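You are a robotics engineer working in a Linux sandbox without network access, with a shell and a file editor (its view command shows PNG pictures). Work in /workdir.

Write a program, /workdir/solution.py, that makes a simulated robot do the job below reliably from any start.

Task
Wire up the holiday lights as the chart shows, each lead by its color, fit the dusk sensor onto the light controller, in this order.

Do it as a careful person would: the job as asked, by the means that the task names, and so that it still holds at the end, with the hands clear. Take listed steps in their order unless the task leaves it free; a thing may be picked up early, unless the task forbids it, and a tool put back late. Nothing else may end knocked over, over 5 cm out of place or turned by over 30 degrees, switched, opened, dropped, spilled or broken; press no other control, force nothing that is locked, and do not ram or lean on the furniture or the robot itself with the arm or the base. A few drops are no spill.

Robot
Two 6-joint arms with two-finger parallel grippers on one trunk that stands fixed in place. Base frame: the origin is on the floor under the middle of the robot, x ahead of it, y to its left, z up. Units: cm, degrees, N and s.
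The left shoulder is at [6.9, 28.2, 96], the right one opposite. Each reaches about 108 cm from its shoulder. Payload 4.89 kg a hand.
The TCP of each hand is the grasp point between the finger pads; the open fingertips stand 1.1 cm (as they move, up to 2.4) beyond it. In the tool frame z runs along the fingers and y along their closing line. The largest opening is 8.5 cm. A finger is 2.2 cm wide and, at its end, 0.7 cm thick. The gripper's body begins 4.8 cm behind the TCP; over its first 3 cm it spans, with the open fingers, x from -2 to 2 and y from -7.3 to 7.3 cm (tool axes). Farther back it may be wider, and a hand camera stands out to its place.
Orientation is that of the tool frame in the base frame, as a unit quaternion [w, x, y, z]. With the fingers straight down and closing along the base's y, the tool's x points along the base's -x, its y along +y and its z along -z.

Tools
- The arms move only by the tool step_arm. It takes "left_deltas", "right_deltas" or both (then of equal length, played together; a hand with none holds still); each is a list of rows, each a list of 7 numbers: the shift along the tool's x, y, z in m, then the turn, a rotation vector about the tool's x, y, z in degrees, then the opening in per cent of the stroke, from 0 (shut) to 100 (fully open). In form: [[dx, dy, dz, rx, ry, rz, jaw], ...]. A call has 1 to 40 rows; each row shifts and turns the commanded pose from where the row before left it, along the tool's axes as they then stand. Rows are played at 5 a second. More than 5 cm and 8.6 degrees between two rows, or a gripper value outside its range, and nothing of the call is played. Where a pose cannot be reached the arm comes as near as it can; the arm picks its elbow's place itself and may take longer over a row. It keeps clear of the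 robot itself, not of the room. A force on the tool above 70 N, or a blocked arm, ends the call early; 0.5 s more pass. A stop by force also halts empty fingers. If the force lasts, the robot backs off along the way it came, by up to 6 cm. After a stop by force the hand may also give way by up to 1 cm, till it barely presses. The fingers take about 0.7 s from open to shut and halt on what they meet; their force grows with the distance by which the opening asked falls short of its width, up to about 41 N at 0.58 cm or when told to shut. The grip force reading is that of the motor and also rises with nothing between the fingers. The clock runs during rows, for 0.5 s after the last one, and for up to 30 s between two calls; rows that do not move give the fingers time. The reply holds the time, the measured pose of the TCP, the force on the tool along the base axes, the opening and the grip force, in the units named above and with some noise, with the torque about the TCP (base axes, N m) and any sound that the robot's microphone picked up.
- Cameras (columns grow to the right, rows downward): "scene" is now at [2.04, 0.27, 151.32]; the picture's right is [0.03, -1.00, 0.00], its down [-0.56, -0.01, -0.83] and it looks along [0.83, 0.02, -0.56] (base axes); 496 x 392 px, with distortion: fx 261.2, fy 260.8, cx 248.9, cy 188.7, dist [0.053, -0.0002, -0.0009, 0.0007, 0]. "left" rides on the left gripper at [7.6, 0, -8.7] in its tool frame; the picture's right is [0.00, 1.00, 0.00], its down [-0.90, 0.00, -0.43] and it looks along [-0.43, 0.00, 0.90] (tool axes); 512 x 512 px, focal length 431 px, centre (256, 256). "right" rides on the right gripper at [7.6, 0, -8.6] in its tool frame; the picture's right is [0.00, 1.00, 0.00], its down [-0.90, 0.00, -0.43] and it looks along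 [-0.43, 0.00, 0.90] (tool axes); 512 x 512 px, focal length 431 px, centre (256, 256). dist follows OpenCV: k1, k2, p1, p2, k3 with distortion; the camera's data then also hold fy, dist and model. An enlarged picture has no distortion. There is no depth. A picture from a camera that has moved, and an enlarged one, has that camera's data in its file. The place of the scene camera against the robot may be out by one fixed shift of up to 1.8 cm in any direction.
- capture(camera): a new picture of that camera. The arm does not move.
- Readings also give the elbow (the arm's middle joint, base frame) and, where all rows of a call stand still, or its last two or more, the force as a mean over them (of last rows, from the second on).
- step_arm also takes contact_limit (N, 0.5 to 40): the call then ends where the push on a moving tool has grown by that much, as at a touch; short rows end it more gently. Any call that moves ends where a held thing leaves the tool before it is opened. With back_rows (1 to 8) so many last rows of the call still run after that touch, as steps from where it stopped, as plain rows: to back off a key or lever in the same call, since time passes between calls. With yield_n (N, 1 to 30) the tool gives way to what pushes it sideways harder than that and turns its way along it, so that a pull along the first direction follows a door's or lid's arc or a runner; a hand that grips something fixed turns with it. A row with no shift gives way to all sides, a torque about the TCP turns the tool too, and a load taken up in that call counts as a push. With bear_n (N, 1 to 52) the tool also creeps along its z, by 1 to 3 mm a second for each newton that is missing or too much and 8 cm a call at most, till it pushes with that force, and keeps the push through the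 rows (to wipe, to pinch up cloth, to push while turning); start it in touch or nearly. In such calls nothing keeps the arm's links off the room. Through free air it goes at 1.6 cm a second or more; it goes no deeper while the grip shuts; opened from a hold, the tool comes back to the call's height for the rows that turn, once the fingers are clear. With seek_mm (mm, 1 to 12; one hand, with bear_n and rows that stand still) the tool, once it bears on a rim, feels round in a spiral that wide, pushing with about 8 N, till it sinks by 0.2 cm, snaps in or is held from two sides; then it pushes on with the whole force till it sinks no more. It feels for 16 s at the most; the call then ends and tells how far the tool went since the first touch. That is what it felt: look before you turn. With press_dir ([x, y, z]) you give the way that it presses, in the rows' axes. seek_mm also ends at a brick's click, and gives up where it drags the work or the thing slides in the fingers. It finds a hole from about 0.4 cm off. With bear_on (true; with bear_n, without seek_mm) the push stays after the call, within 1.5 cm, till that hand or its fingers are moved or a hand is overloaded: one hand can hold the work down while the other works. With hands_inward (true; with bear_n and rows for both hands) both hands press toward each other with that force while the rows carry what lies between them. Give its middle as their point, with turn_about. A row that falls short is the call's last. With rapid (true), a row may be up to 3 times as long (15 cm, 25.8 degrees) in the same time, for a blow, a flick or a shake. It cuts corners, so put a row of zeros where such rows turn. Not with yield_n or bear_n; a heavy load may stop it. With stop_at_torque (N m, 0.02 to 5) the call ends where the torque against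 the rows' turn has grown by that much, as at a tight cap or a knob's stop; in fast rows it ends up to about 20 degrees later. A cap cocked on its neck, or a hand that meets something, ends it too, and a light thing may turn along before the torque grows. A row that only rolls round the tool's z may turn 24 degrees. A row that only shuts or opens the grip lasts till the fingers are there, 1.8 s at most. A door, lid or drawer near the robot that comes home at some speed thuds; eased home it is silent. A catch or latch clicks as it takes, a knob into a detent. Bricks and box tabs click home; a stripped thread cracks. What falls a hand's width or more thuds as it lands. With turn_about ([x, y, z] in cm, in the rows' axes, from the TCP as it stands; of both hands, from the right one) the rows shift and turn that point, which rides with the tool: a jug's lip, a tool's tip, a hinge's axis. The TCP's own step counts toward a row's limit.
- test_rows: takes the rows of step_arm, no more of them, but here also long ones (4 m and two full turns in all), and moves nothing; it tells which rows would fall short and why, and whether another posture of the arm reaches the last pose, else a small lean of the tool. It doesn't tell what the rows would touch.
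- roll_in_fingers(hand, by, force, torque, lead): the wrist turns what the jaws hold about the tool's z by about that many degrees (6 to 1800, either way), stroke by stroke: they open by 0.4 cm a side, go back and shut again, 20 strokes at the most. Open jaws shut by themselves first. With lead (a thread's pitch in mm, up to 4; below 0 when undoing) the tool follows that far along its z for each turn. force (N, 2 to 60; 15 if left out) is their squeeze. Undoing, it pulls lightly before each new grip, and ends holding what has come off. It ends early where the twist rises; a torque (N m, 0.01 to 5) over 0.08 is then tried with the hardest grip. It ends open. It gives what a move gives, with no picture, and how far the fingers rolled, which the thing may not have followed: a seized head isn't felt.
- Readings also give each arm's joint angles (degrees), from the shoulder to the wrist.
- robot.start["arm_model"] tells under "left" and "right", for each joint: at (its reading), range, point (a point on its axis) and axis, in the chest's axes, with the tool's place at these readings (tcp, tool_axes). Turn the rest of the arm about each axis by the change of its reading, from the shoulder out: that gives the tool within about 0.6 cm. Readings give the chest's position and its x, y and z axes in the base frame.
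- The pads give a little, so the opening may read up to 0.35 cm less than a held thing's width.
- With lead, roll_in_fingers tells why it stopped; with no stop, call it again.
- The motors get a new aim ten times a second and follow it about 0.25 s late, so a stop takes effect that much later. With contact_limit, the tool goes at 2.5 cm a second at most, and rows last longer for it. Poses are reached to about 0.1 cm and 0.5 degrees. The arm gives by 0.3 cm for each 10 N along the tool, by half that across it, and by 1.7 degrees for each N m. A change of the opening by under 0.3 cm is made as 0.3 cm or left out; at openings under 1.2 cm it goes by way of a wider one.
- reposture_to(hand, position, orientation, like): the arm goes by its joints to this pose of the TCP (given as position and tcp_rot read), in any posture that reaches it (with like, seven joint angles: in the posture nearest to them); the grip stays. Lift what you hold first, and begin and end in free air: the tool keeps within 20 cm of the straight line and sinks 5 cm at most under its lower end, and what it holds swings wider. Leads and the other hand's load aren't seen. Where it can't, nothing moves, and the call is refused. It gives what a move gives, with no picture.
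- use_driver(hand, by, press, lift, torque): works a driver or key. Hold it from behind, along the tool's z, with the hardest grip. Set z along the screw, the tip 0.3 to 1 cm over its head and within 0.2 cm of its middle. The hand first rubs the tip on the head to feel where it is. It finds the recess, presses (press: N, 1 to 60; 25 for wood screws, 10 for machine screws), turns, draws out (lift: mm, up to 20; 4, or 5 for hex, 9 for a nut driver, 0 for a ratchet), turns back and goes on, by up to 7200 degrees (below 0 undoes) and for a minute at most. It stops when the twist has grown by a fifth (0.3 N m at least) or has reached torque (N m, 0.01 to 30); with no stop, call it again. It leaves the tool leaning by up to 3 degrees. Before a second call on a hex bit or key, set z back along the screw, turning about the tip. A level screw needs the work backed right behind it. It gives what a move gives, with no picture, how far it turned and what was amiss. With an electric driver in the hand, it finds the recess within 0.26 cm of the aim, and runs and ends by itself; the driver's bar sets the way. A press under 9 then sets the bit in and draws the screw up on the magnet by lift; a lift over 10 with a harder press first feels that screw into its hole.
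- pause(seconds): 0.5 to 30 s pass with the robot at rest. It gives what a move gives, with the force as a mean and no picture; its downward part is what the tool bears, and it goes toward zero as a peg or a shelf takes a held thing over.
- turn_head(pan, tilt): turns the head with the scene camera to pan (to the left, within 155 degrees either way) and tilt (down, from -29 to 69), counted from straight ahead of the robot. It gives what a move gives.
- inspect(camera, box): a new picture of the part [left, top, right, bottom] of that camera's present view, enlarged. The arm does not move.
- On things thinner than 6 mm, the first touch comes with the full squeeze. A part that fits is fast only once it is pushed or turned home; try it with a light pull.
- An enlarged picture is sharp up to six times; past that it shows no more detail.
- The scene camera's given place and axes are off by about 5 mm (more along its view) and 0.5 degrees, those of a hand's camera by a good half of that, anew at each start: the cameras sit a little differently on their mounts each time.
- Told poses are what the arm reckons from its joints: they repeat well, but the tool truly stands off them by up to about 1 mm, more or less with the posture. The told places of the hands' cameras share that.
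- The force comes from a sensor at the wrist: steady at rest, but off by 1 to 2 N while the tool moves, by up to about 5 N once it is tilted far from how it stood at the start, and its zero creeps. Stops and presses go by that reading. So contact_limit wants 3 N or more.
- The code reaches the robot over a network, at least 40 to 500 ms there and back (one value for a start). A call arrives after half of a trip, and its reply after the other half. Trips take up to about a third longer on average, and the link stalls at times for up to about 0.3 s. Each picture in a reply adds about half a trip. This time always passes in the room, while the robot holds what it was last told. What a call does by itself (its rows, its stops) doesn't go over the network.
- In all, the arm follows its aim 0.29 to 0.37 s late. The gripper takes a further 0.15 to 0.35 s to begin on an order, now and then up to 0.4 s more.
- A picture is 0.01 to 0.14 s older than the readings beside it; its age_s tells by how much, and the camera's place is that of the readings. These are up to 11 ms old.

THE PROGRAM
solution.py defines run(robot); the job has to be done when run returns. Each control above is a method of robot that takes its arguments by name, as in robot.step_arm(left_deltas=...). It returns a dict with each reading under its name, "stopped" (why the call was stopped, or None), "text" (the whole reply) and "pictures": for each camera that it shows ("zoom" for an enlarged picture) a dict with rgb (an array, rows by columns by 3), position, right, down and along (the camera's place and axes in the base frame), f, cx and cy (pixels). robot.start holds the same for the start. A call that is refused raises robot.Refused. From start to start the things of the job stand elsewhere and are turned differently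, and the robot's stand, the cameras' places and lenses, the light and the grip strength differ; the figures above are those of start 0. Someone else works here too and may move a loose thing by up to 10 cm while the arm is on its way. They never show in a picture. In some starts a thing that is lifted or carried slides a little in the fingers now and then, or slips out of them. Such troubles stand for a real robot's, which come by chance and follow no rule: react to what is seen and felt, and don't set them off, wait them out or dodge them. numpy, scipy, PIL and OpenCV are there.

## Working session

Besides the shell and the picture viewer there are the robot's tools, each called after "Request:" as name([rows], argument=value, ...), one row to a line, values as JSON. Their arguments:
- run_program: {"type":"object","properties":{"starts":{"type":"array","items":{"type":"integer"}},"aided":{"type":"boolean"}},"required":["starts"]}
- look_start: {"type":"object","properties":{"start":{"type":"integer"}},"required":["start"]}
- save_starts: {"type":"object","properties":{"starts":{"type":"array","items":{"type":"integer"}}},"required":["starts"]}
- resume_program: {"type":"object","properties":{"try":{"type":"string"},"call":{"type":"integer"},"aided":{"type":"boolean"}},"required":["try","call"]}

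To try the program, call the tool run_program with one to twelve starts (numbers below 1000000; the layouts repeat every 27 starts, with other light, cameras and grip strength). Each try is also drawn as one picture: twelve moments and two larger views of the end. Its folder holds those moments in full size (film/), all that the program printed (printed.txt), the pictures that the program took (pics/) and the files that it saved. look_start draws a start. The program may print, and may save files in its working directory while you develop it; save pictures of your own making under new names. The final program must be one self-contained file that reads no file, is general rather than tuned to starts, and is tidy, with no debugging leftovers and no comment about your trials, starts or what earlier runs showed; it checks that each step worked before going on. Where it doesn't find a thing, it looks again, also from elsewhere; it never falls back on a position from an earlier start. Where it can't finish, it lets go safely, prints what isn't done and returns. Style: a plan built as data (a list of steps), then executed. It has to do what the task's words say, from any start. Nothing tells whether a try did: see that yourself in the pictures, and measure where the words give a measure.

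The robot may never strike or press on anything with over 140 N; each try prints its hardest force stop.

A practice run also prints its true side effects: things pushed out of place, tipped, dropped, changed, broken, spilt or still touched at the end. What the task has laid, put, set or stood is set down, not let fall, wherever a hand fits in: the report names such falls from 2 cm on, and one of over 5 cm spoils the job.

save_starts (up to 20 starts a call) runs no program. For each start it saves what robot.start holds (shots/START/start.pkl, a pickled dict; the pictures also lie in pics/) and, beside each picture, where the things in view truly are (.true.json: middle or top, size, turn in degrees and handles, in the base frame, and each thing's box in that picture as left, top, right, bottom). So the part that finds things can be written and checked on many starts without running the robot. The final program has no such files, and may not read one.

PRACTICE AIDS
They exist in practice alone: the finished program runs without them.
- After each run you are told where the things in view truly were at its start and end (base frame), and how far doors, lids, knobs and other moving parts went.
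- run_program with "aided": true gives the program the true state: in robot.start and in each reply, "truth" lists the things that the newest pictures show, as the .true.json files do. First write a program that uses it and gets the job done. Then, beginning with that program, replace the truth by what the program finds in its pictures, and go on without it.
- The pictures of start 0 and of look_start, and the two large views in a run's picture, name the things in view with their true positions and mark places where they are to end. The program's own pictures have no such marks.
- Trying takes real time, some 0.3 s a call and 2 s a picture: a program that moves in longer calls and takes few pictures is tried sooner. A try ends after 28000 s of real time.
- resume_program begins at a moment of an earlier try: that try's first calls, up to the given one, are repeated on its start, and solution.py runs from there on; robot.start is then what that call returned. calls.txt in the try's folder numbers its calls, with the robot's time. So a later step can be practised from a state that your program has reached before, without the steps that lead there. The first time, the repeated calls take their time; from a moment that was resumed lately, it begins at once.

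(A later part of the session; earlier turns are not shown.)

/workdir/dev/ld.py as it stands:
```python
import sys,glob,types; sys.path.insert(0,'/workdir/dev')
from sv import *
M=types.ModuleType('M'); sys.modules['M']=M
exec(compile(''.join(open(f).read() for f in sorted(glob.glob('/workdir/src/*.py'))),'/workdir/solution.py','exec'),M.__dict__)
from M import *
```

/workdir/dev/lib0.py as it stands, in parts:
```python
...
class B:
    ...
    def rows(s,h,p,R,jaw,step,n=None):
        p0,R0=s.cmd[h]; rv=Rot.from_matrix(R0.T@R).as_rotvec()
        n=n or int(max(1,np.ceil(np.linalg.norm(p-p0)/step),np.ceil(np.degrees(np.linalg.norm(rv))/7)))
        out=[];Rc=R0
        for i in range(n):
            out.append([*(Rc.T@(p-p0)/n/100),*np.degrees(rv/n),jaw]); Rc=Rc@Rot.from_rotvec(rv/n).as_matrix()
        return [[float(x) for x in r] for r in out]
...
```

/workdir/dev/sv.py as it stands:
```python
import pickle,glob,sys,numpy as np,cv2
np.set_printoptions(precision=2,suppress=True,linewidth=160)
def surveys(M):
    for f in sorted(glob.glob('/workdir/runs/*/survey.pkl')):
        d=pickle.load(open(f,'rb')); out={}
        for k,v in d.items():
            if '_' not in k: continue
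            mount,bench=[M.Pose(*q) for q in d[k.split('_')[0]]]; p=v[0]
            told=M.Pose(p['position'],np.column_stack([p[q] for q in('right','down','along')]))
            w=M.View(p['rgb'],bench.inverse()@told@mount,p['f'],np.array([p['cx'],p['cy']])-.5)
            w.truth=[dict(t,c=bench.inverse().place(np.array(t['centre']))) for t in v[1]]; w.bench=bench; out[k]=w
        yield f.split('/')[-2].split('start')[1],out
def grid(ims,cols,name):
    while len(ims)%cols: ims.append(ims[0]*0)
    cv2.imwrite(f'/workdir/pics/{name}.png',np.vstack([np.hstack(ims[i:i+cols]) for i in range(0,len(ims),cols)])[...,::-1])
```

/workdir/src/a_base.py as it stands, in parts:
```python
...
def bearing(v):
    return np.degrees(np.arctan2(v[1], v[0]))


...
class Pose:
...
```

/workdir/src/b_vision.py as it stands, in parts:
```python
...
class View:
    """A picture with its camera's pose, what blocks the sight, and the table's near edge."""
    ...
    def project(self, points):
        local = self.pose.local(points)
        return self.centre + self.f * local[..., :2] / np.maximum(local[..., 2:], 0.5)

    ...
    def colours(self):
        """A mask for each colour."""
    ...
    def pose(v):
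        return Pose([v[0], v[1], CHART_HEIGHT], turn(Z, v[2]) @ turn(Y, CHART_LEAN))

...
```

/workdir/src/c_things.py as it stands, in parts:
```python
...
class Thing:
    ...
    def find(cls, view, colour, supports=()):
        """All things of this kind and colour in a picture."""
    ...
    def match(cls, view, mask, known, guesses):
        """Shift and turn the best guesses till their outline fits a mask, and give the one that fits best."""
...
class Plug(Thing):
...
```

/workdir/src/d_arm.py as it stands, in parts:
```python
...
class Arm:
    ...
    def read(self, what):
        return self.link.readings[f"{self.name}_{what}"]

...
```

Request:
run_program(starts=[0,1,6,23], aided=true)

```text
start 0: the program ran to its end; ended at 461 s after 208 calls; force stops 0; side effects: none; picture: runs/012_start0/film.png
truly, at the start (base frame, cm): red lead middle [67.4, 3.4, 73.3]; red plug middle [76.8, 13.4, 73.7], turned -89.0 degrees; red plug middle [77.0, -6.6, 73.7], turned -89.0 degrees; white lead middle [73.5, 40.0, 73.3]; white plug middle [85.8, 46.3, 73.7], turned -109.0 degrees; white plug middle [79.2, 27.4, 73.7], turned -109.0 degrees; black lead middle [72.3, -26.7, 73.3]; black plug middle [75.7, -13.3, 73.7], turned -61.0 degrees; black plug middle [85.5, -30.8, 73.7], turned -60.0 degrees; light controller middle [93.0, 5.0, 77.2], turned -90.0 degrees; dusk sensor middle [86.8, -42.5, 74.4], turned 66.0 degrees
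truly, at the end (base frame, cm): red lead middle [67.4, 3.4, 73.3]; red plug middle [76.8, 13.4, 73.7], turned -89.0 degrees; red plug middle [77.0, -6.6, 73.7], turned -89.0 degrees; white lead middle [71.8, -3.4, 74.3]; white plug middle [71.8, -8.4, 73.8], turned -123.0 degrees; white plug middle [86.6, 4.9, 76.8], turned -89.0 degrees; black lead middle [72.3, -26.7, 73.3]; black plug middle [75.7, -13.3, 73.7], turned -61.0 degrees; black plug middle [85.5, -30.8, 73.7], turned -60.0 degrees; light controller middle [93.0, 5.0, 77.2], turned -90.0 degrees
plug the white lead into star: the thing to be taken is not seen from close by
plug the white lead into star: no white plug lies within reach
plug the white lead into star: no white plug lies within reach
plug the white lead into star: the thing to be taken is not seen from close by
plug the white lead into star: the thing to be taken is not seen from close by
plug the white lead into star: the thing to be taken is not seen from close by
plug the white lead into star: the thing to be taken is not seen from close by
plug the white lead into star: no white plug lies within reach
Not done: plug the white lead into star; draw the red lead free; plug the red lead into output 1; plug the red lead into tree; draw the black lead free; plug the black lead into output 3; plug the black lead into cane; check the wiring; fit the dusk sensor

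start 1: the program ran to its end; ended at 1441 s after 833 calls; force stops 0; side effects: hl sensor tipped; picture: runs/012_start1/film.png
truly, at the start (base frame, cm): red lead middle [66.7, -1.3, 73.3]; red plug middle [74.3, 10.3, 73.7], turned -80.0 degrees; red plug middle [77.9, -9.4, 73.7], turned -80.0 degrees; white lead middle [61.3, 28.2, 73.3]; white plug middle [69.6, 39.1, 73.7], turned -84.0 degrees; white plug middle [71.9, 19.3, 73.7], turned -84.0 degrees; black lead middle [64.7, -25.9, 73.3]; black plug middle [76.8, -19.4, 73.7], turned -108.0 degrees; black plug middle [70.6, -38.4, 73.7], turned -108.0 degrees; light controller middle [88.0, 0.0, 77.2], turned -90.0 degrees; dusk sensor middle [77.9, -3.3, 74.4], turned 76.0 degrees
truly, at the end (base frame, cm): red lead middle [73.7, 19.7, 75.1]; red plug middle [81.6, 33.5, 76.8], turned -90.0 degrees; red plug middle [81.6, 6.0, 76.8], turned -91.0 degrees; white lead middle [76.5, -14.8, 74.7]; white plug middle [81.5, -23.0, 76.8], turned -90.0 degrees; white plug middle [81.6, -0.1, 76.8], turned -89.0 degrees; black lead middle [75.1, 9.5, 74.5]; black plug middle [81.5, -6.0, 76.7], turned -91.0 degrees; black plug middle [81.6, 20.5, 76.8], turned -90.0 degrees; light controller middle [88.0, 0.0, 77.2], turned -90.0 degrees
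plug the red lead into tree: the red plug did not go home
fit the dusk sensor: the blue sensor did not go home
fit the dusk sensor: no grasp suits the blue sensor
fit the dusk sensor: no grasp suits the blue sensor
fit the dusk sensor: no grasp suits the blue sensor
fit the dusk sensor: no grasp suits the blue sensor
fit the dusk sensor: no grasp suits the blue sensor
fit the dusk sensor: no grasp suits the blue sensor
fit the dusk sensor: no grasp suits the blue sensor
Not done: fit the dusk sensor

start 6: the program ran to its end; ended at 1115 s after 666 calls; force stops 0; side effects: none; picture: runs/012_start6/film.png
truly, at the start (base frame, cm): red lead middle [72.3, 5.1, 73.3]; red plug middle [83.6, 13.1, 73.7], turned -101.0 degrees; red plug middle [79.8, -6.6, 73.7], turned -101.0 degrees; white lead middle [61.4, 26.3, 72.4]; white plug middle [67.7, 38.6, 73.7], turned -74.0 degrees; white plug middle [73.2, 19.4, 73.7], turned -74.0 degrees; black lead middle [69.8, -22.3, 73.3]; black plug middle [81.9, -15.7, 73.7], turned -108.0 degrees; black plug middle [75.9, -34.7, 73.7], turned -108.0 degrees; light controller middle [93.0, 5.0, 77.2], turned -90.0 degrees
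truly, at the end (base frame, cm): red lead middle [78.7, 24.7, 75.1]; red plug middle [86.6, 11.0, 76.8], turned -91.0 degrees; white lead middle [79.8, -9.3, 75.0]; white plug middle [86.6, -18.0, 76.8], turned -91.0 degrees; white plug middle [86.6, 4.9, 76.8], turned -89.0 degrees; black lead middle [79.3, 13.9, 74.8]; black plug middle [86.6, -1.0, 76.8], turned -91.0 degrees; light controller middle [93.0, 5.0, 77.2], turned -90.0 degrees
plug the red lead into output 1: the red plug did not go home
fit the dusk sensor: no grasp suits the blue sensor
fit the dusk sensor: no grasp suits the blue sensor
fit the dusk sensor: no grasp suits the blue sensor
fit the dusk sensor: no grasp suits the blue sensor
fit the dusk sensor: no grasp suits the blue sensor
fit the dusk sensor: no grasp suits the blue sensor
fit the dusk sensor: no grasp suits the blue sensor
fit the dusk sensor: no grasp suits the blue sensor
Not done: fit the dusk sensor

start 23: the program ran to its end; ended at 1083 s after 502 calls; force stops 0; side effects: none; picture: runs/012_start23/film.png
truly, at the start (base frame, cm): red lead middle [63.5, 9.1, 73.3]; red plug middle [76.9, 12.4, 73.7], turned -123.0 degrees; red plug middle [66.1, -4.4, 73.7], turned -123.0 degrees; white lead middle [58.0, 17.3, 73.1]; white plug middle [68.6, 26.2, 73.7], turned -96.0 degrees; white plug middle [66.4, 6.3, 73.7], turned -97.0 degrees; black lead middle [60.4, -12.0, 73.2]; black plug middle [73.5, -7.3, 73.7], turned -117.0 degrees; black plug middle [64.5, -25.2, 73.7], turned -117.0 degrees; light controller middle [88.0, 0.0, 77.2], turned -90.0 degrees; dusk sensor middle [82.1, -31.7, 74.4], turned 127.0 degrees
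truly, at the end (base frame, cm): red lead middle [73.9, 19.9, 75.3]; white lead middle [72.9, -10.5, 76.7]; white plug middle [81.5, -23.0, 76.8], turned -90.0 degrees; black lead middle [65.4, -76.9, 59.2]; black plug middle [63.4, -69.0, 73.7], turned -75.0 degrees; black plug middle [65.4, -76.1, 38.8], turned -73.0 degrees; light controller middle [88.0, 0.0, 77.2], turned -90.0 degrees
plug the black lead into output 3: no black plug lies within reach
plug the black lead into output 3: no black plug lies within reach
plug the black lead into output 3: no black plug lies within reach
plug the black lead into output 3: no black plug lies within reach
plug the black lead into output 3: no black plug lies within reach
plug the black lead into output 3: no black plug lies within reach
plug the black lead into output 3: no black plug lies within reach
plug the black lead into output 3: no black plug lies within reach
Not done: plug the black lead into output 3; plug the black lead into cane; check the wiring; fit the dusk sensor
```

```bash
cd /workdir; grep -v '    \. ' runs/012_start0/log.txt | sed -n '24,60p' | cut -c1-170; echo; grep -n 'INHAND\|SETBACK\|STEP' runs/012_start1/log.txt | sed -n '8,34p' | cut -c1-170
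```

```text
[60] STEP read the chart cpu3
[64]   look 18 left
[64] STEP put the sensor out of the way cpu3
[71]   look 19 right
[74]   look 20 right
[74]    found blue sensor [ -1.19 -47.47   1.2 ] hd8 up1 mis0.14
[74]  take blue sensor [ -1.19 -47.47   1.2 ] hd8 up1 mis0.14
[81]   look 21 right
[81]    found blue sensor [ -0.92 -47.42   1.2 ] hd-2 up1 mis0.08 | true [ -1.1  -47.46   1.48] hd156 tilt0
[93]  took right hold [ 0.05 -0.    1.59] goal [  8.1 -42.    1.2] 0
[108] STEP draw the white lead free cpu3
[114]   look 22 left
[114]    found white plug [-2.25 41.4   0.7 ] hd-17 up1 mis0.04 | true [-2.21 41.45  0.64] hd-19 tilt90
[114]    found white plug [-8.83 22.49  0.7 ] hd-21 up1 mis0.04 | true [-8.78 22.54  0.64] hd-19 tilt90
[114] STEP plug the white lead into output 2 cpu4
[117]   look 23 left
[117]    found white plug [-2.2  41.39  0.7 ] hd-18 up1 mis0.04 | true [-2.21 41.45  0.64] hd-19 tilt90
[117]    found white plug [-8.79 22.49  0.7 ] hd-20 up1 mis0.04 | true [-8.78 22.54  0.64] hd-19 tilt90
[117]  take white plug [-8.79 22.49  0.7 ] hd-20 up1 mis0.04
[124]   look 24 left
[124]    found white plug [-8.76 22.44  0.7 ] hd-20 up1 mis0.04 | true [-8.78 22.54  0.64] hd-19 tilt90
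[136]  took left hold [-0.24 -0.    2.13] goal [-1.4  0.   3.8] 0
[150]  push [-1.4  0.   3.8]
[150]   look 25 left
[150]    INHAND white plug err [-0.    0.14 -0.02] tilt89 yaw-90.0
[175] STEP plug the white lead into star cpu6
[180]   look 26 left
[180]    found white plug [-7.49 29.31  0.7 ] hd49 up1 mis0.03 | true [-7.49 29.34  0.64] hd49 tilt90
[185]   look 27 left
[185]  take white plug [-7.49 29.31  0.7 ] hd49 up1 mis0.03
[192]   look 28 left
[192]    found white plug [-7.39 29.28  0.7 ] hd50 up1 mis0.04 | true [-7.49 29.34  0.64] hd49 tilt90
[205]  took left hold [-0.29  0.    2.12] goal [-17.4 -16.    0.7] -60
[240]   look 29 left
[250]   look 30 right
[250]    found white plug [ 10.63 -41.9    0.7 ] hd74 up1 mis0.27
[255]   look 31 right

47:[61] STEP put the sensor out of the way cpu2
69:[119] STEP draw the white lead free cpu3
75:[127] STEP plug the white lead into output 2 cpu4
95:[165]    INHAND white plug err [-0.09 -0.01 -0.1 ] tilt91 yaw-90.0
115:[192] STEP plug the white lead into star cpu5
135:[246]    INHAND white plug err [-0.11  0.02 -0.05] tilt91 yaw-90.0
257:[403] STEP draw the red lead free cpu7
286:[463] STEP plug the red lead into output 1 cpu10
304:[486]    INHAND red plug err [-0.14 -0.01 -0.02] tilt90 yaw-90.0
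325:[514] STEP plug the red lead into tree cpu12
343:[541]    INHAND red plug err [-0.06 -0.02 -0.2 ] tilt91 yaw-90.0
505:[748] SETBACK the red plug did not go home
511:[760] STEP plug the red lead into tree cpu14
529:[785]    INHAND red plug err [-0.09 -0.03 -0.05] tilt90 yaw-90.0
563:[829] STEP draw the black lead free cpu15
592:[891] STEP plug the black lead into output 3 cpu19
612:[931]    INHAND black plug err [-0.03 -0.04 -0.03] tilt90 yaw-90.0
630:[955] STEP plug the black lead into cane cpu22
651:[1013]    INHAND black plug err [-0.05 -0.04 -0.05] tilt90 yaw-90.0
671:[1040] STEP check the wiring cpu27
692:[1060] STEP fit the dusk sensor cpu28
709:[1105]    INHAND dusk sensor err [-0.25 -0.05  0.12] tilt0 yaw76.0
890:[1336] SETBACK the blue sensor did not go home
896:[1355] STEP fit the dusk sensor cpu29
912:[1378] SETBACK no grasp suits the blue sensor
914:[1378] STEP fit the dusk sensor cpu30
923:[1389] SETBACK no grasp suits the blue sensor
```

View /workdir/runs/012_start23/film.png

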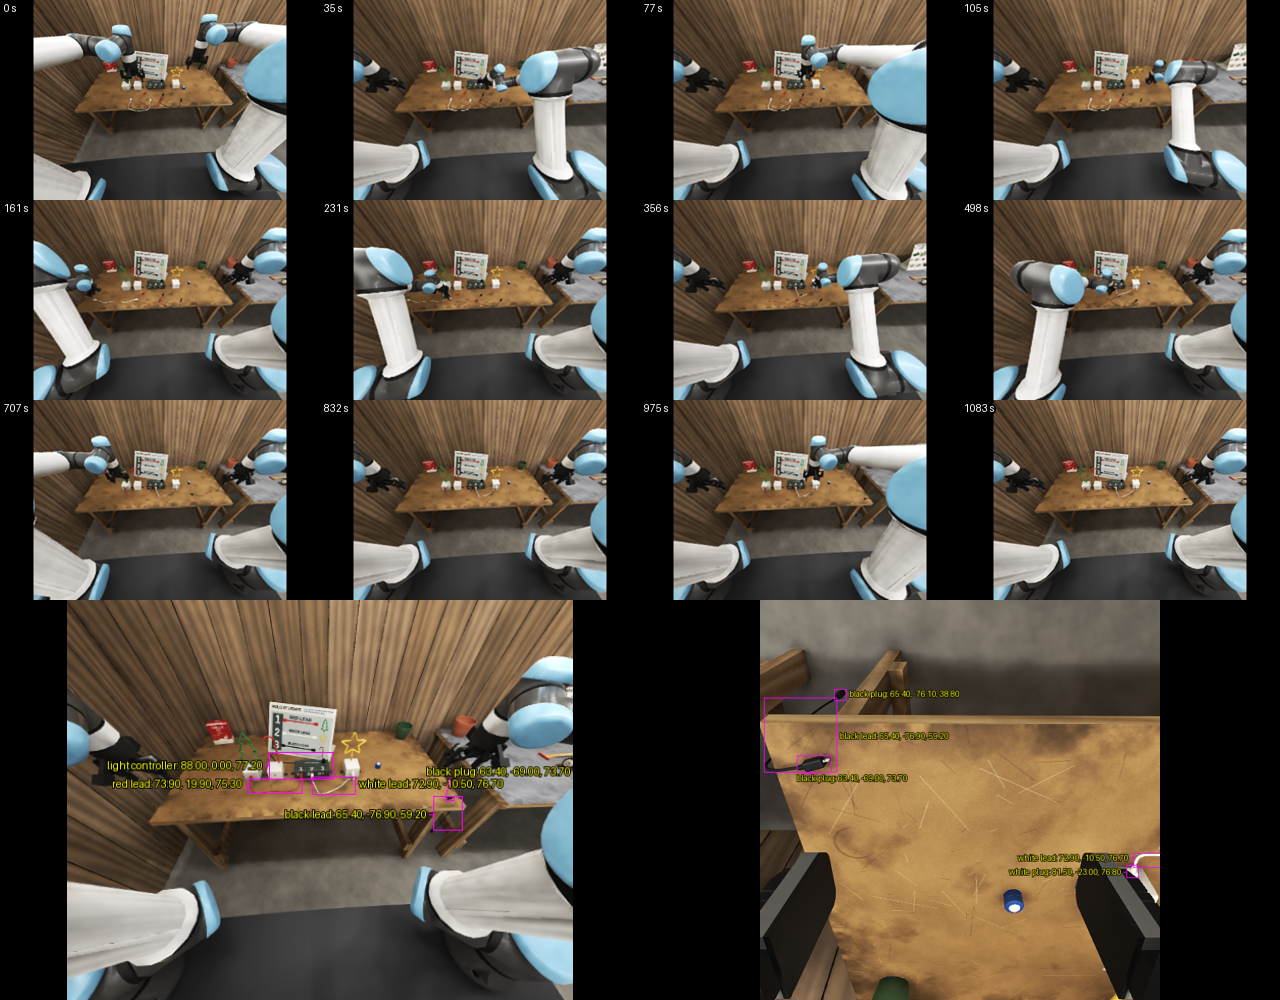

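```bash
cd /workdir && grep -v '    \. ' runs/012_start23/log.txt | sed -n '/STEP draw the black/,+24p' | cut -c1-150; echo; sed -n '343,375p' runs/012_start1/log.txt | cut -c1-150; sed -n '709,740p' runs/012_start1/log.txt | cut -c1-150
```

```text
[594] STEP draw the black lead free cpu20
[600]   look 51 left
[600]    found black plug [-18.79 -20.04   0.7 ] hd-58 up1 mis0.03 | true [-18.84 -19.97   0.67] hd-57 tilt90
[607]   look 52 right
[607]    found black plug [-18.85 -19.97   0.7 ] hd-57 up1 mis0.05 | true [-18.88 -19.95   0.73] hd-57 tilt90
[611]   look 53 right
[618]   look 54 right
[623]   look 55 left
[627]   look 56 right
[627]  take black plug [-18.79 -20.04   0.7 ] hd-58 up1 mis0.03
[634]   look 57 right
[634]    found black plug [-18.78 -20.02   0.7 ] hd-58 up1 mis0.04 | true [-18.88 -19.95   0.73] hd-57 tilt90
[648]  took right hold [-0.25  0.    2.2 ] goal [  0.6 -76.    0.7] -75
[692]   look 58 right
[692]    found black plug [-11.11 -38.45   0.7 ] hd78 up1 mis0.04 | true [-11.1  -38.46   0.73] hd78 tilt90
[697]   look 59 right
[697]    found black plug [-11.05 -38.42   0.7 ] hd78 up1 mis0.06 | true [-11.1  -38.46   0.73] hd78 tilt90
[701]   look 60 right
[708]   look 61 left
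[710]   look 62 left
[715]   look 63 right
[715]  take black plug [-11.11 -38.45   0.7 ] hd78 up1 mis0.04
[720]   look 64 right
[720]    found black plug [-11.12 -38.43   0.7 ] hd79 up1 mis0.06 | true [-11.1  -38.46   0.73] hd78 tilt90
[734]  took right hold [-0.24  0.    2.09] goal [-12.9 -70.    0.7] -75

[541]    INHAND red plug err [-0.06 -0.02 -0.2 ] tilt91 yaw-90.0
[543]     . l 4 [-4.25 33.54  5.75] hd0 tilt15 F [ 0.3 -0.5  0.8] w 1.4  
[545]     . l 3 [-3.89 33.56  5.75] hd-0 tilt15 F [ 0.9 -0.4  0.9] w 1.4  
[546]     . l 2 [-3.5  33.56  5.79] hd-0 tilt15 F [0.8 0.  0.9] w 1.4  
[547]     . l 2 [-3.12 33.57  5.77] hd-0 tilt15 F [-2.3 -0.5  0.6] w 1.4  
[548]     . l 2 [-3.06 33.58  5.8 ] hd-0 tilt14 F [-12.7  -0.2   2.9] w 1.4  
[550]     . l 2 [-3.05 33.58  5.82] hd-0 tilt14 F [-19.3  -0.2   4.2] w 1.4  
[551]     . l 2 [-3.07 33.58  5.79] hd-0 tilt14 F [-6.6 -0.2  1.3] w 1.4  
[552]     . l 2 [-3.08 33.58  5.78] hd-0 tilt15 F [-3.9 -0.4  1. ] w 1.4  
[554]     . l 2 [-3.08 33.58  5.77] hd-0 tilt15 F [-0.5 -0.7  0.4] w 1.4  
[555]     . l 2 [-3.08 33.58  5.77] hd-0 tilt15 F [ 0.  -0.5  0.9] w 1.4  
[556]     . l 2 [-3.15 33.56  5.76] hd-0 tilt15 F [ 1.8 -0.5  0.7] w 1.4  
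[557]     . l 2 [-3.15 33.56  5.76] hd-0 tilt15 F [ 1.5 -0.4  1. ] w 1.4  
[558]     . l 2 [-3.24 33.58  5.75] hd-0 tilt15 F [ 0.7 -0.2  0.4] w 1.4  
[560]     . l 2 [-3.24 33.58  5.75] hd-0 tilt15 F [ 0.6 -0.3  0.3] w 1.4  
[561]     . l 2 [-3.37 33.57  5.75] hd-0 tilt15 F [ 0.4 -0.3  0.3] w 1.4  
[562]     . l 2 [-3.44 33.58  5.82] hd-0 tilt15 F [ 0.6 -0.6  0.6] w 1.4  
[564]     . l 3 [-3.8  33.57  5.78] hd-0 tilt15 F [ 1.2 -0.9  0.1] w 1.4  
[565]     . l 3 [-4.3  33.56  5.36] hd-0 tilt15 F [0.9 0.  1.3] w 1.4  
[567]     . l 4 [-3.86 33.56  5.45] hd0 tilt15 F [ 1.  -0.2  1.2] w 1.4  
[568]     . l 2 [-3.49 33.56  5.44] hd0 tilt15 F [ 1.  -0.3  0.8] w 1.4  
[569]     . l 2 [-3.22 33.56  5.44] hd0 tilt14 F [-6.8 -0.   1.5] w 1.4  
[570]     . l 2 [-3.21 33.56  5.47] hd0 tilt14 F [-16.3   0.4   3.8] w 1.4  
[572]     . l 2 [-3.2  33.56  5.48] hd0 tilt14 F [-19.4   0.8   4.2] w 1.4  
[573]     . l 2 [-3.21 33.56  5.45] hd0 tilt14 F [-10.8   0.4   2.2] w 1.4  
[574]     . l 2 [-3.23 33.56  5.44] hd0 tilt15 F [-0.2  0.1  0.8] w 1.4  
[576]     . l 2 [-3.29 33.57  5.43] hd0 tilt15 F [0.8 0.2 0.9] w 1.4  
[577]     . l 2 [-3.29 33.57  5.42] hd0 tilt15 F [1.1 0.  1. ] w 1.4  
[578]     . l 2 [-3.39 33.57  5.41] hd0 tilt15 F [0.6 0.  1.1] w 1.4  
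[579]     . l 2 [-3.49 33.56  5.42] hd0 tilt15 F [ 0.5 -0.2  1.4] w 1.4  
[580]     . l 2 [-3.49 33.56  5.42] hd0 tilt15 F [ 0.7 -0.5  1.3] w 1.4  
[582]     . l 2 [-3.6 33.6  5.4] hd0 tilt15 F [ 0.9 -0.3  1.5] w 1.4  
[583]     . l 2 [-3.88 33.55  5.51] hd0 tilt15 F [ 1.  -0.6  0.9] w 1.4  
[1105]    INHAND dusk sensor err [-0.25 -0.05  0.12] tilt0 yaw76.0
[1107]     . r 4 [ 6.59 -6.99 12.18] hd-2 tilt15 F [0.3 1.4 1.2] w 3.36  
[1109]     . r 4 [ 6.58 -6.98 11.68] hd-1 tilt15 F [0.3 1.3 1.5] w 3.36  
[1110]     . r 2 [ 6.6  -6.99 11.29] hd-1 tilt15 F [0.2 1.3 1.4] w 3.36  
[1111]     . r 2 [ 6.61 -6.97 11.04] hd-1 tilt15 F [1.3 1.8 4.3] w 3.36  
[1112]     . r 2 [ 6.72 -6.94 10.87] hd-1 tilt16 F [1.  1.7 7.1] w 3.36  
[1114]     . r 2 [ 6.78 -6.95 10.2 ] hd-1 tilt15 F [5.9 2.2 3.9] w 3.36  
[1115]     . r 2 [ 6.78 -6.95 10.15] hd-1 tilt16 F [6.3 2.  9. ] w 3.36  
[1116]     . r 2 [ 6.81 -6.97 10.06] hd-1 tilt16 F [ 5.6  1.9 13.4] w 3.36  
[1117]     . r 2 [ 6.81 -6.97 10.05] hd-1 tilt16 F [ 4.5  1.  18. ] w 3.36  
[1118]     . r 2 [ 6.81 -6.97 10.04] hd-1 tilt16 F [ 3.9  1.1 19.6] w 3.36  
[1120]     . r 2 [ 6.8  -6.96 10.  ] hd-1 tilt16 F [ 4.2  0.6 20.8] w 3.36  
[1121]     . r 2 [ 6.8  -6.96 10.  ] hd-1 tilt16 F [ 4.9  1.7 14.7] w 3.36  
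[1122]     . r 2 [ 6.8  -6.95 10.04] hd-1 tilt15 F [6.3 2.2 9.3] w 3.36  
[1124]     . r 2 [ 6.8  -6.95 10.05] hd-1 tilt15 F [6.8 2.  7.6] w 3.36  
[1125]     . r 2 [ 6.79 -6.95 10.14] hd-1 tilt15 F [6.4 2.5 5.3] w 3.36  
[1126]     . r 2 [ 6.79 -6.95 10.14] hd-1 tilt15 F [7.3 2.5 3.5] w 3.36  
[1127]     . r 2 [ 6.79 -6.95 10.15] hd-1 tilt15 F [7.6 2.8 2.1] w 3.36  
[1128]     . r 2 [ 6.79 -6.95 10.15] hd-1 tilt15 F [7.5 2.7 2.2] w 3.36  
[1130]     . r 2 [ 6.79 -6.95 10.15] hd-1 tilt15 F [7.5 2.8 2.5] w 3.36  
[1131]     . r 2 [ 6.79 -6.95 10.15] hd-1 tilt15 F [7.8 2.9 2.5] w 3.36  
[1132]     . r 2 [ 6.79 -6.95 10.15] hd-1 tilt15 F [8.1 2.6 0.6] w 3.36  
[1133]     . r 2 [ 6.79 -6.95 10.16] hd-1 tilt15 F [8.1 2.6 0.3] w 3.36  
[1135]     . r 2 [ 6.79 -6.95 10.16] hd-1 tilt15 F [7.9 2.7 0.4] w 3.36  
[1136]     . r 2 [ 6.79 -6.94 10.21] hd-1 tilt15 F [7.9 2.8 0. ] w 3.36  
[1137]     . r 2 [ 6.79 -6.94 10.22] hd-1 tilt15 F [8.  2.6 0.2] w 3.36  
[1138]     . r 2 [ 6.79 -6.95 10.29] hd-1 tilt15 F [4.4 2.3 0.4] w 3.36  
[1140]     . r 2 [ 6.79 -6.95 10.29] hd-1 tilt15 F [4.1 2.6 0.2] w 3.36  
[1141]     . r 2 [ 6.79 -6.94 10.38] hd-1 tilt15 F [4.4 2.6 0.2] w 3.36  
[1142]     . r 2 [ 6.79 -6.94 10.38] hd-1 tilt15 F [4.5 2.7 0.5] w 3.36  
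[1144]     . r 2 [ 6.76 -6.93 10.46] hd-1 tilt15 F [4.3 2.2 0.5] w 3.36  
[1145]     . r 4 [ 6.5  -7.02 11.74] hd-2 tilt15 F [0.7 1.5 0.6] w 3.36  
```

```bash
cd /workdir && cat > dev/pushes.py <<'E'
import re,sys,numpy as np
for d in sys.argv[1:]:
    L=open(d+'/log.txt').read().split('\n'); i=0
    while i<len(L):
        if ' push ' in L[i]:
            print(d[-8:],L[i],L[i+2][14:] if 'INHAND' in L[i+2] else ''); ax=2 if '-7.' in L[i] else 0; rows=[]; i+=1
            while i<len(L) and 'STEP' not in L[i] and 'SETBACK' not in L[i] and not('look' in L[i] and rows):
                m=re.match(r'.*\. . \d+ \[(.*?)\] hd.*F \[(.*?)\] w (\S+) ?(\w*)',L[i]); i+=1
                if m: rows.append((np.fromstring(m[1],sep=' '),np.fromstring(m[2],sep=' '),m[4]))
            f=np.array([abs(r[1][ax]) for r in rows])
            print('    ',' '.join(f"{r[0].tolist()}F{np.round(r[1]).astype(int).tolist()}{r[2]}".replace(' ','') for k,r in enumerate(rows) if r[2] or 0<k<len(f)-1 and f[k]>15 and f[k]>=f[k-1] and f[k]>f[k+1]))
        i+=1
E
python dev/pushes.py runs/012_start1 runs/012_start6 runs/012_start23
```

```text
2_start1 [165]  push [-1.4  0.   3.8] D white plug err [-0.09 -0.01 -0.1 ] tilt91 yaw-90.0
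     [-2.27,0.01,5.82]F[-13,1,2]snap [-2.19,-0.02,5.81]F[-19,2,3]
2_start1 [246]  push [ -1.4 -23.    3.8] D white plug err [-0.11  0.02 -0.05] tilt91 yaw-90.0
     [-2.0,-22.97,5.8]F[-16,0,4]snap [-1.98,-22.96,5.82]F[-22,0,5] [-3.66,-23.01,5.71]F[0,2,0]pop [-2.95,-22.95,5.4]F[-19,-1,4] [-2.98,-23.0,6.17]F[-20,0,4] [-2.04,-22.9,5.77]F[-13,-4,3]snap [-2.01,-22.91,5.8]F[-22,-5,5]
2_start1 [486]  push [-1.4  6.   3.8] D red plug err [-0.14 -0.01 -0.02] tilt90 yaw-90.0
     [-2.15,5.99,5.84]F[-8,0,2]snap [-2.14,5.99,5.85]F[-22,2,4]
2_start1 [541]  push [-1.4  33.57  3.8 ] D red plug err [-0.06 -0.02 -0.2 ] tilt91 yaw-90.0
     [-3.05,33.58,5.82]F[-19,0,4] [-3.2,33.56,5.48]F[-19,1,4] [-2.66,33.53,5.94]F[-19,-2,-1] [-2.25,33.53,5.92]F[-20,-1,-1]snap [-2.21,33.53,5.92]F[-43,0,3] [-3.87,33.56,6.43]F[1,-1,1]pop [-3.18,33.95,5.73]F[-19,1,4] [-3.17,33.19,5.76]F[-22,0,5] [-3.16,33.59,5.09]F[-19,0,4] [-3.18,33.58,6.48]F[-19,1,4]
2_start1 [785]  push [-1.4  33.57  3.8 ] D red plug err [-0.09 -0.03 -0.05] tilt90 yaw-90.0
     [-2.66,33.51,5.8]F[-19,0,5] [-2.27,33.51,5.79]F[-23,1,6]snap [-2.21,33.49,5.79]F[-41,2,7] [-2.23,33.51,5.75]F[-21,1,5]
2_start1 [931]  push [-1.4 -6.   3.8] D black plug err [-0.03 -0.04 -0.03] tilt90 yaw-90.0
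     [-2.28,-5.99,5.87]F[-9,3,-1]snap [-2.19,-5.97,5.85]F[-22,1,2]
2_start1 [1013]  push [-1.4 20.5  3.8] ND black plug err [-0.05 -0.04 -0.05] tilt90 yaw-90.0
     [-2.7,20.51,5.94]F[-11,1,2]snap [-2.6,20.48,5.92]F[-19,1,3]
2_start1 [1105]  push [ 7.  -7.   8.4] ND dusk sensor err [-0.25 -0.05  0.12] tilt0 yaw76.0
     [6.8,-6.96,10.0]F[4,1,21] [6.19,-7.01,10.98]F[-4,0,18] [6.08,-6.96,10.64]F[-8,1,18] [6.16,-6.94,10.33]F[-7,1,22] [6.93,-7.03,11.39]F[-3,0,22] [6.57,-6.63,11.12]F[-3,0,21] [6.57,-7.4,11.17]F[-3,0,20] [6.56,-7.4,11.17]F[-4,-1,21] [5.86,-6.91,10.33]F[-6,-1,22] [7.25,-7.05,11.54]F[-2,0,20]
2_start6 [110]  push [-1.4  0.   3.8] D white plug err [-0.02 -0.02 -0.02] tilt90 yaw-90.0
     [-2.35,-0.01,5.84]F[-14,2,3]snap [-2.22,-0.04,5.83]F[-23,2,3]
2_start6 [196]  push [ -1.4 -23.    3.8] D white plug err [-0.    0.01 -0.09] tilt90 yaw-90.0
     [-2.88,-23.03,5.84]F[-20,-2,1] [-2.49,-23.01,5.83]F[-23,-3,2]snap [-2.44,-23.0,5.81]F[-41,-5,5] [-2.45,-23.01,5.78]F[-24,-3,0]
2_start6 [322]  push [-1.4  6.   3.8] D red plug err [-0.07 -0.07 -0.05] tilt90 yaw-90.0
     [-2.65,5.97,5.89]F[-21,2,5] [-2.23,5.96,5.87]F[-23,1,3]snap [-2.19,5.95,5.88]F[-42,4,4] [-3.75,5.99,5.95]F[0,0,0]pop [-3.16,5.95,5.55]F[-24,2,5] [-3.17,5.95,6.23]F[-23,2,4] [-3.16,6.4,5.89]F[-23,2,4] [-3.17,5.61,5.9]F[-20,3,4] [-3.16,5.97,5.11]F[-22,2,5] [-3.16,6.02,6.58]F[-19,1,2]
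2_start6 [571]  push [-1.4  6.   3.8] D red plug err [-0.06 -0.06 -0.01] tilt90 yaw-90.0
     [-2.67,5.98,5.86]F[-22,2,4] [-3.19,5.97,5.53]F[-20,2,4] [-3.22,5.96,6.19]F[-20,2,3] [-2.7,6.06,5.85]F[-19,-4,3] [-2.66,6.07,5.83]F[-21,-4,5] [-2.28,6.02,5.84]F[-20,-5,5]snap [-2.24,5.99,5.86]F[-41,-3,7] [-2.27,6.03,5.81]F[-21,-5,5]
2_start6 [786]  push [-1.4  33.51  3.8 ] D red plug err [-0.06 -0.01  0.01] tilt90 yaw-90.0
     [-2.29,33.51,5.9]F[-12,-2,3]snap [-2.22,33.5,5.91]F[-25,-1,5]
2_start6 [914]  push [-1.4 -6.   3.8] D black plug err [-0.03 -0.04 -0.07] tilt90 yaw-90.0
     [-2.12,-6.0,5.76]F[-11,-2,0]snap [-2.12,-5.99,5.77]F[-20,-4,0]
2_start6 [997]  push [-1.4  20.52  3.8 ] D black plug err [-0.04 -0.03 -0.06] tilt90 yaw-90.0
     [-2.99,20.49,5.77]F[-19,0,5] [-2.54,20.48,5.77]F[-24,-1,5]snap [-2.49,20.47,5.76]F[-44,2,5] [-2.52,20.48,5.71]F[-22,0,4]
_start23 [259]  push [-1.4  0.   3.8] D white plug err [-0.16  0.06 -0.01] tilt90 yaw-90.0
     [-2.44,-0.04,6.1]F[-18,2,3] [-2.14,-0.04,6.11]F[-13,2,1]snap [-2.03,-0.05,6.12]F[-22,3,3]
_start23 [341]  push [ -1.4  -22.99   3.8 ] D white plug err [0.28 0.03 0.1 ] tilt88 yaw-90.0
     [-2.54,-23.0,6.12]F[-14,0,1]snap [-2.54,-22.99,6.12]F[-21,0,3]
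_start23 [502]  push [-1.4  6.   3.8] D red plug err [ 0.06  0.01 -0.06] tilt90 yaw-90.0
     [-2.37,5.98,5.86]F[-9,0,3]snap [-2.27,5.96,5.84]F[-21,2,5]
_start23 [565]  push [-1.4  33.52  3.8 ] D red plug err [ 0.04  0.01 -0.07] tilt89 yaw-90.0
     [-2.23,33.51,5.82]F[-15,-2,2]snap [-2.22,33.5,5.82]F[-22,-1,5]
```

```bash
cd /workdir && cat >> dev/ld.py <<'E'
def V(run,n):
    d=pickle.load(open(f'/workdir/runs/{run}/v{n:03d}.pkl','rb'))
    v=View(d['rgb'],Pose(d['p'],d['R']),d['f'],d['centre'],d['fingers'],d['solids'],d['edge']); v.truth=d['truth']; v.d=d; return v
def masks(v):
    im=v.rgb//2
    for n,c in dict(red=(255,0,0),white=(255,255,255),black=(0,255,255),blue=(0,0,255)).items(): im[v.colours[n]]=c
    im[~v.table]=im[~v.table]//3+np.uint8([50,0,50]); return im
def tag(im,t,size=None):
    im=np.ascontiguousarray(im[::-1,::-1])
    if size: im=cv2.resize(im,(size,size),interpolation=cv2.INTER_AREA)
    cv2.putText(im,t,(4,14),0,.5,(255,255,0),1); return im
E
cat > dev/show.py <<'E'
import sys; sys.path.insert(0,'/workdir/dev')
from ld import *
import os
if os.path.exists('/workdir/pics/a.png'): os.remove('/workdir/pics/a.png')
cols,size=int(sys.argv[1]),int(sys.argv[2]); ims=[]
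for a in sys.argv[3:]:
    r,ns=a.split(':'); r=r.replace('_','_start')
    for n in ns.split(','):
        v=V(r,int(n.rstrip('mg'))); im=masks(v) if 'm' in n else v.rgb.copy()
        if 'g' in n:
            for y in range(-80,81,5):
                for u in (-25,-10,5): cv2.circle(im,tuple(v.project([u,y,0]).astype(int)),3 if y%25==0 else 1,(0,255,0),-1)
        ims.append(tag(im,a.split(':')[0]+':'+n,size))
grid(ims,cols,'a')
E
grep -v '    \. ' runs/012_start0/log.txt | sed -n '61,70p' | cut -c1-120; grep -v '    \. ' runs/012_start23/log.txt | sed -n '/STEP draw the white/,+14p' | cut -c1-120; python dev/show.py 4 420 012_0:29,29m 012_23:52,52m,56g,54g,25g; python - <<'E'
import cv2,numpy as np
a=cv2.imread('/workdir/pics/a.png'); import glob
b=cv2.imread(glob.glob('/workdir/shots/18/pics/*scene.png')[0]); a[420:420+332,1260:]=cv2.resize(b,(420,332)); cv2.imwrite('/workdir/pics/a.png',a)
E
```

```text
[262]   look 32 left
[262]  take white plug [ 10.63 -41.9    0.7 ] hd74 up1 mis0.27
[272]   look 33 right
[272] SETBACK the thing to be taken is not seen from close by
[272]  let_go
[272] STEP plug the white lead into star cpu8
[278]   look 34 right
[278]    found white plug [ 10.67 -41.83   0.7 ] hd-76 up1 mis0.24
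[281]   look 35 right
[285]   look 36 right
[107] STEP draw the white lead free cpu3
[113]   look 22 left
[113]    found white plug [-14.41  26.16   0.7 ] hd-5 up1 mis0.04 | true [-14.4   26.23   0.67] hd-6 tilt90
[113]    found white plug [-16.56   6.2    0.7 ] hd-8 up1 mis0.05 | true [-16.58   6.33   0.67] hd-7 tilt89
[117]   look 23 left
[117]  take white plug [-14.41  26.16   0.7 ] hd-5 up1 mis0.04
[124]   look 24 left
[124]    found white plug [-14.43  26.19   0.7 ] hd-5 up1 mis0.04 | true [-14.4   26.23   0.67] hd-6 tilt90
[136]  took left hold [-0.29 -0.    2.13] goal [-12.9  62.    0.7] 75
[166]   look 25 left
[166]    found white plug [-12.79  61.48   0.7 ] hd75 up1 mis0.03 | true [-12.85  61.53   0.67] hd75 tilt90
[166]    found white plug [-14.79  20.69   0.7 ] hd-82 up1 mis0.24 | true [-14.9   21.03   0.67] hd-81 tilt90
[170]   look 26 left
[170]    found white plug [-14.85  20.95   0.7 ] hd-82 up1 mis0.04 | true [-14.9   21.03   0.67] hd-81 tilt90
[174]   look 27 left
```

View /workdir/pics/a.png

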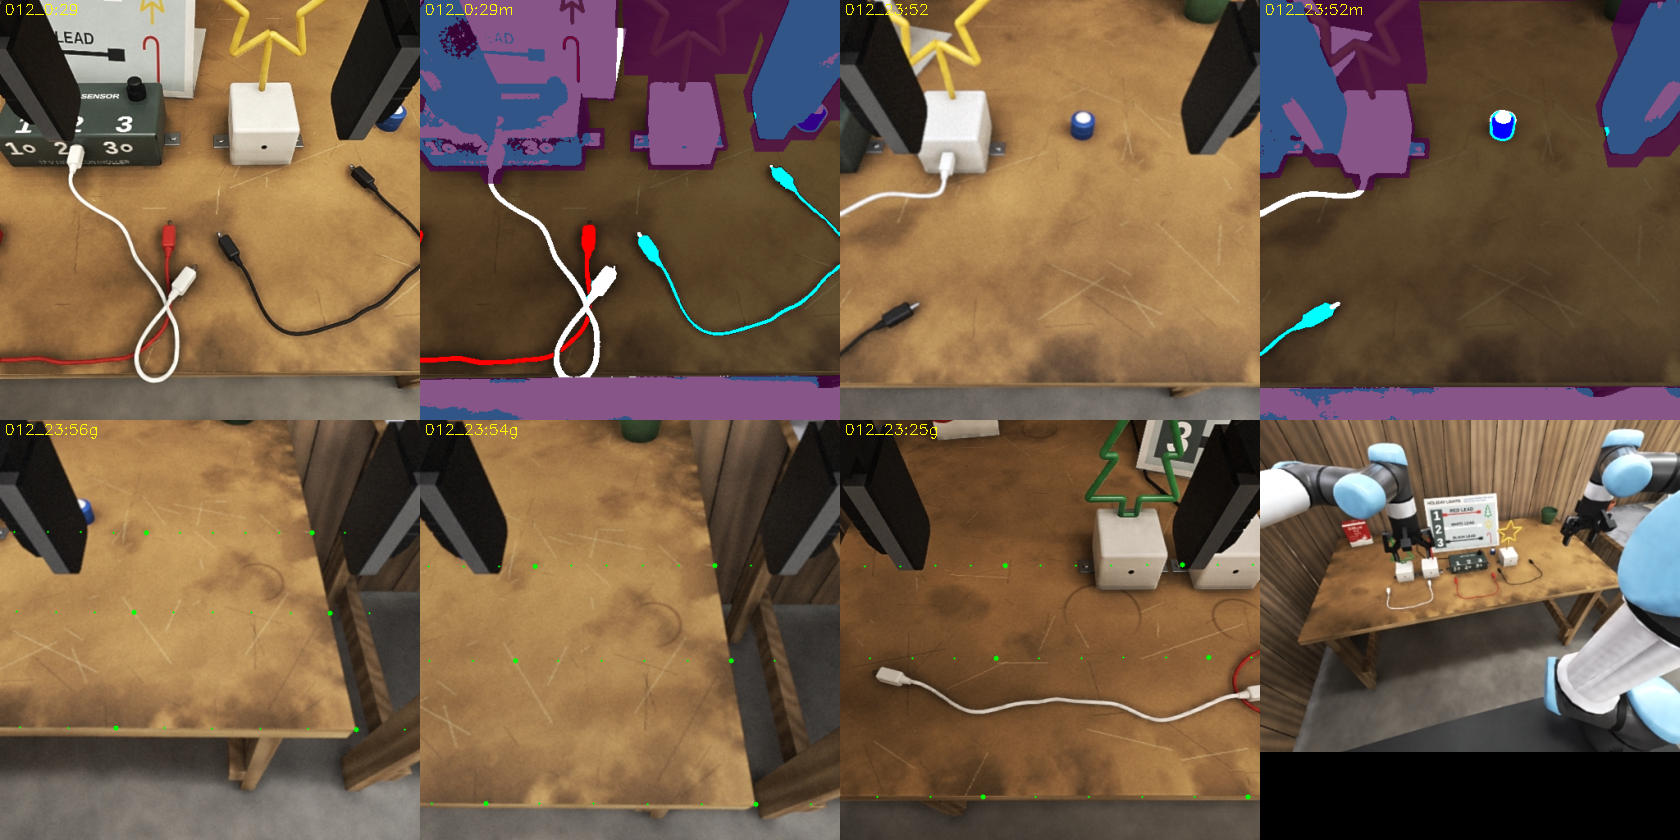

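```bash
cd /workdir && wc -l src/*.py && cat > /tmp/t3.py <<'E'
import sys; sys.path.insert(0,'/workdir/dev')
from ld import *
Plug.worst_misfit=9
for r,n,c in (('012_start0',29,'white'),('012_start0',30,'white'),('012_start23',51,'black'),('012_start23',58,'black'),('012_start23',59,'black')):
    v=V(r,n); print(r,n,[(t.pose.p,round(bearing(t.pose.R[:,0])),round(float(t.misfit),2)) for t in Plug.find(v,c)],[t['c'] for t in v.truth if t['name']==c+' plug'])
E
python /tmp/t3.py; grep -v '    \. ' runs/012_start6/log.txt | sed -n '/STEP fit the dusk/,+12p' | head -14 | cut -c1-150; python dev/show.py 4 400 012_23:51,51m,26,27
```

```text
  211 src/a_base.py
  285 src/b_vision.py
  123 src/c_things.py
  121 src/d_arm.py
  254 src/e_cell.py
  229 src/f_job.py
 1223 total
012_start0 29 [(array([-16.15, -13.39,   0.7 ]), -34, 0.3)] [array([-16.14, -13.27,   0.74]), array([-1.35,  0.05,  3.74])]
012_start0 30 [(array([ 10.63, -41.9 ,   0.7 ]), 74, 0.27)] [array([-16.13, -13.38,   0.88]), array([-1.34, -0.06,  3.88])]
012_start23 51 [(array([-18.79, -20.04,   0.7 ]), -58, 0.03)] [array([-11.37,  -2.86,   0.67]), array([-18.84, -19.97,   0.67])]
012_start23 58 [(array([-11.11, -38.45,   0.7 ]), 78, 0.04), (array([  0.65, -75.59,   0.7 ]), -54, 0.3), (array([ 13.01, -75.71,   0.7 ]), -4, 0.36), (array([ -8.85, -79.89,   0.7 ]), -10, 0.7)] [array([-11.1 , -38.46,   0.73]), array([  0.74, -75.68,   0.73])]
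012_start23 59 [(array([-11.05, -38.42,   0.7 ]), 78, 0.06)] [array([-11.1 , -38.46,   0.73])]
[1059] STEP fit the dusk sensor cpu24
[1061]   look 57 right
[1061]    found blue sensor [ 16.53 -11.36   1.2 ] hd8 up1 mis0.08 | true [ 16.35 -11.42   1.36] hd122 tilt0
[1064]   look 58 right
[1064]  take blue sensor [ 16.53 -11.36   1.2 ] hd8 up1 mis0.08
[1064] SETBACK no grasp suits the blue sensor
[1064]  let_go
[1064] STEP fit the dusk sensor cpu24
[1068]   look 59 right
[1068]    found blue sensor [ 16.55 -11.39   1.2 ] hd-14 up1 mis0.08 | true [ 16.35 -11.42   1.36] hd122 tilt0
[1071]   look 60 right
[1071]  take blue sensor [ 16.55 -11.39   1.2 ] hd-14 up1 mis0.08
[1071] SETBACK no grasp suits the blue sensor
[1071] STEP fit the dusk sensor cpu25
```

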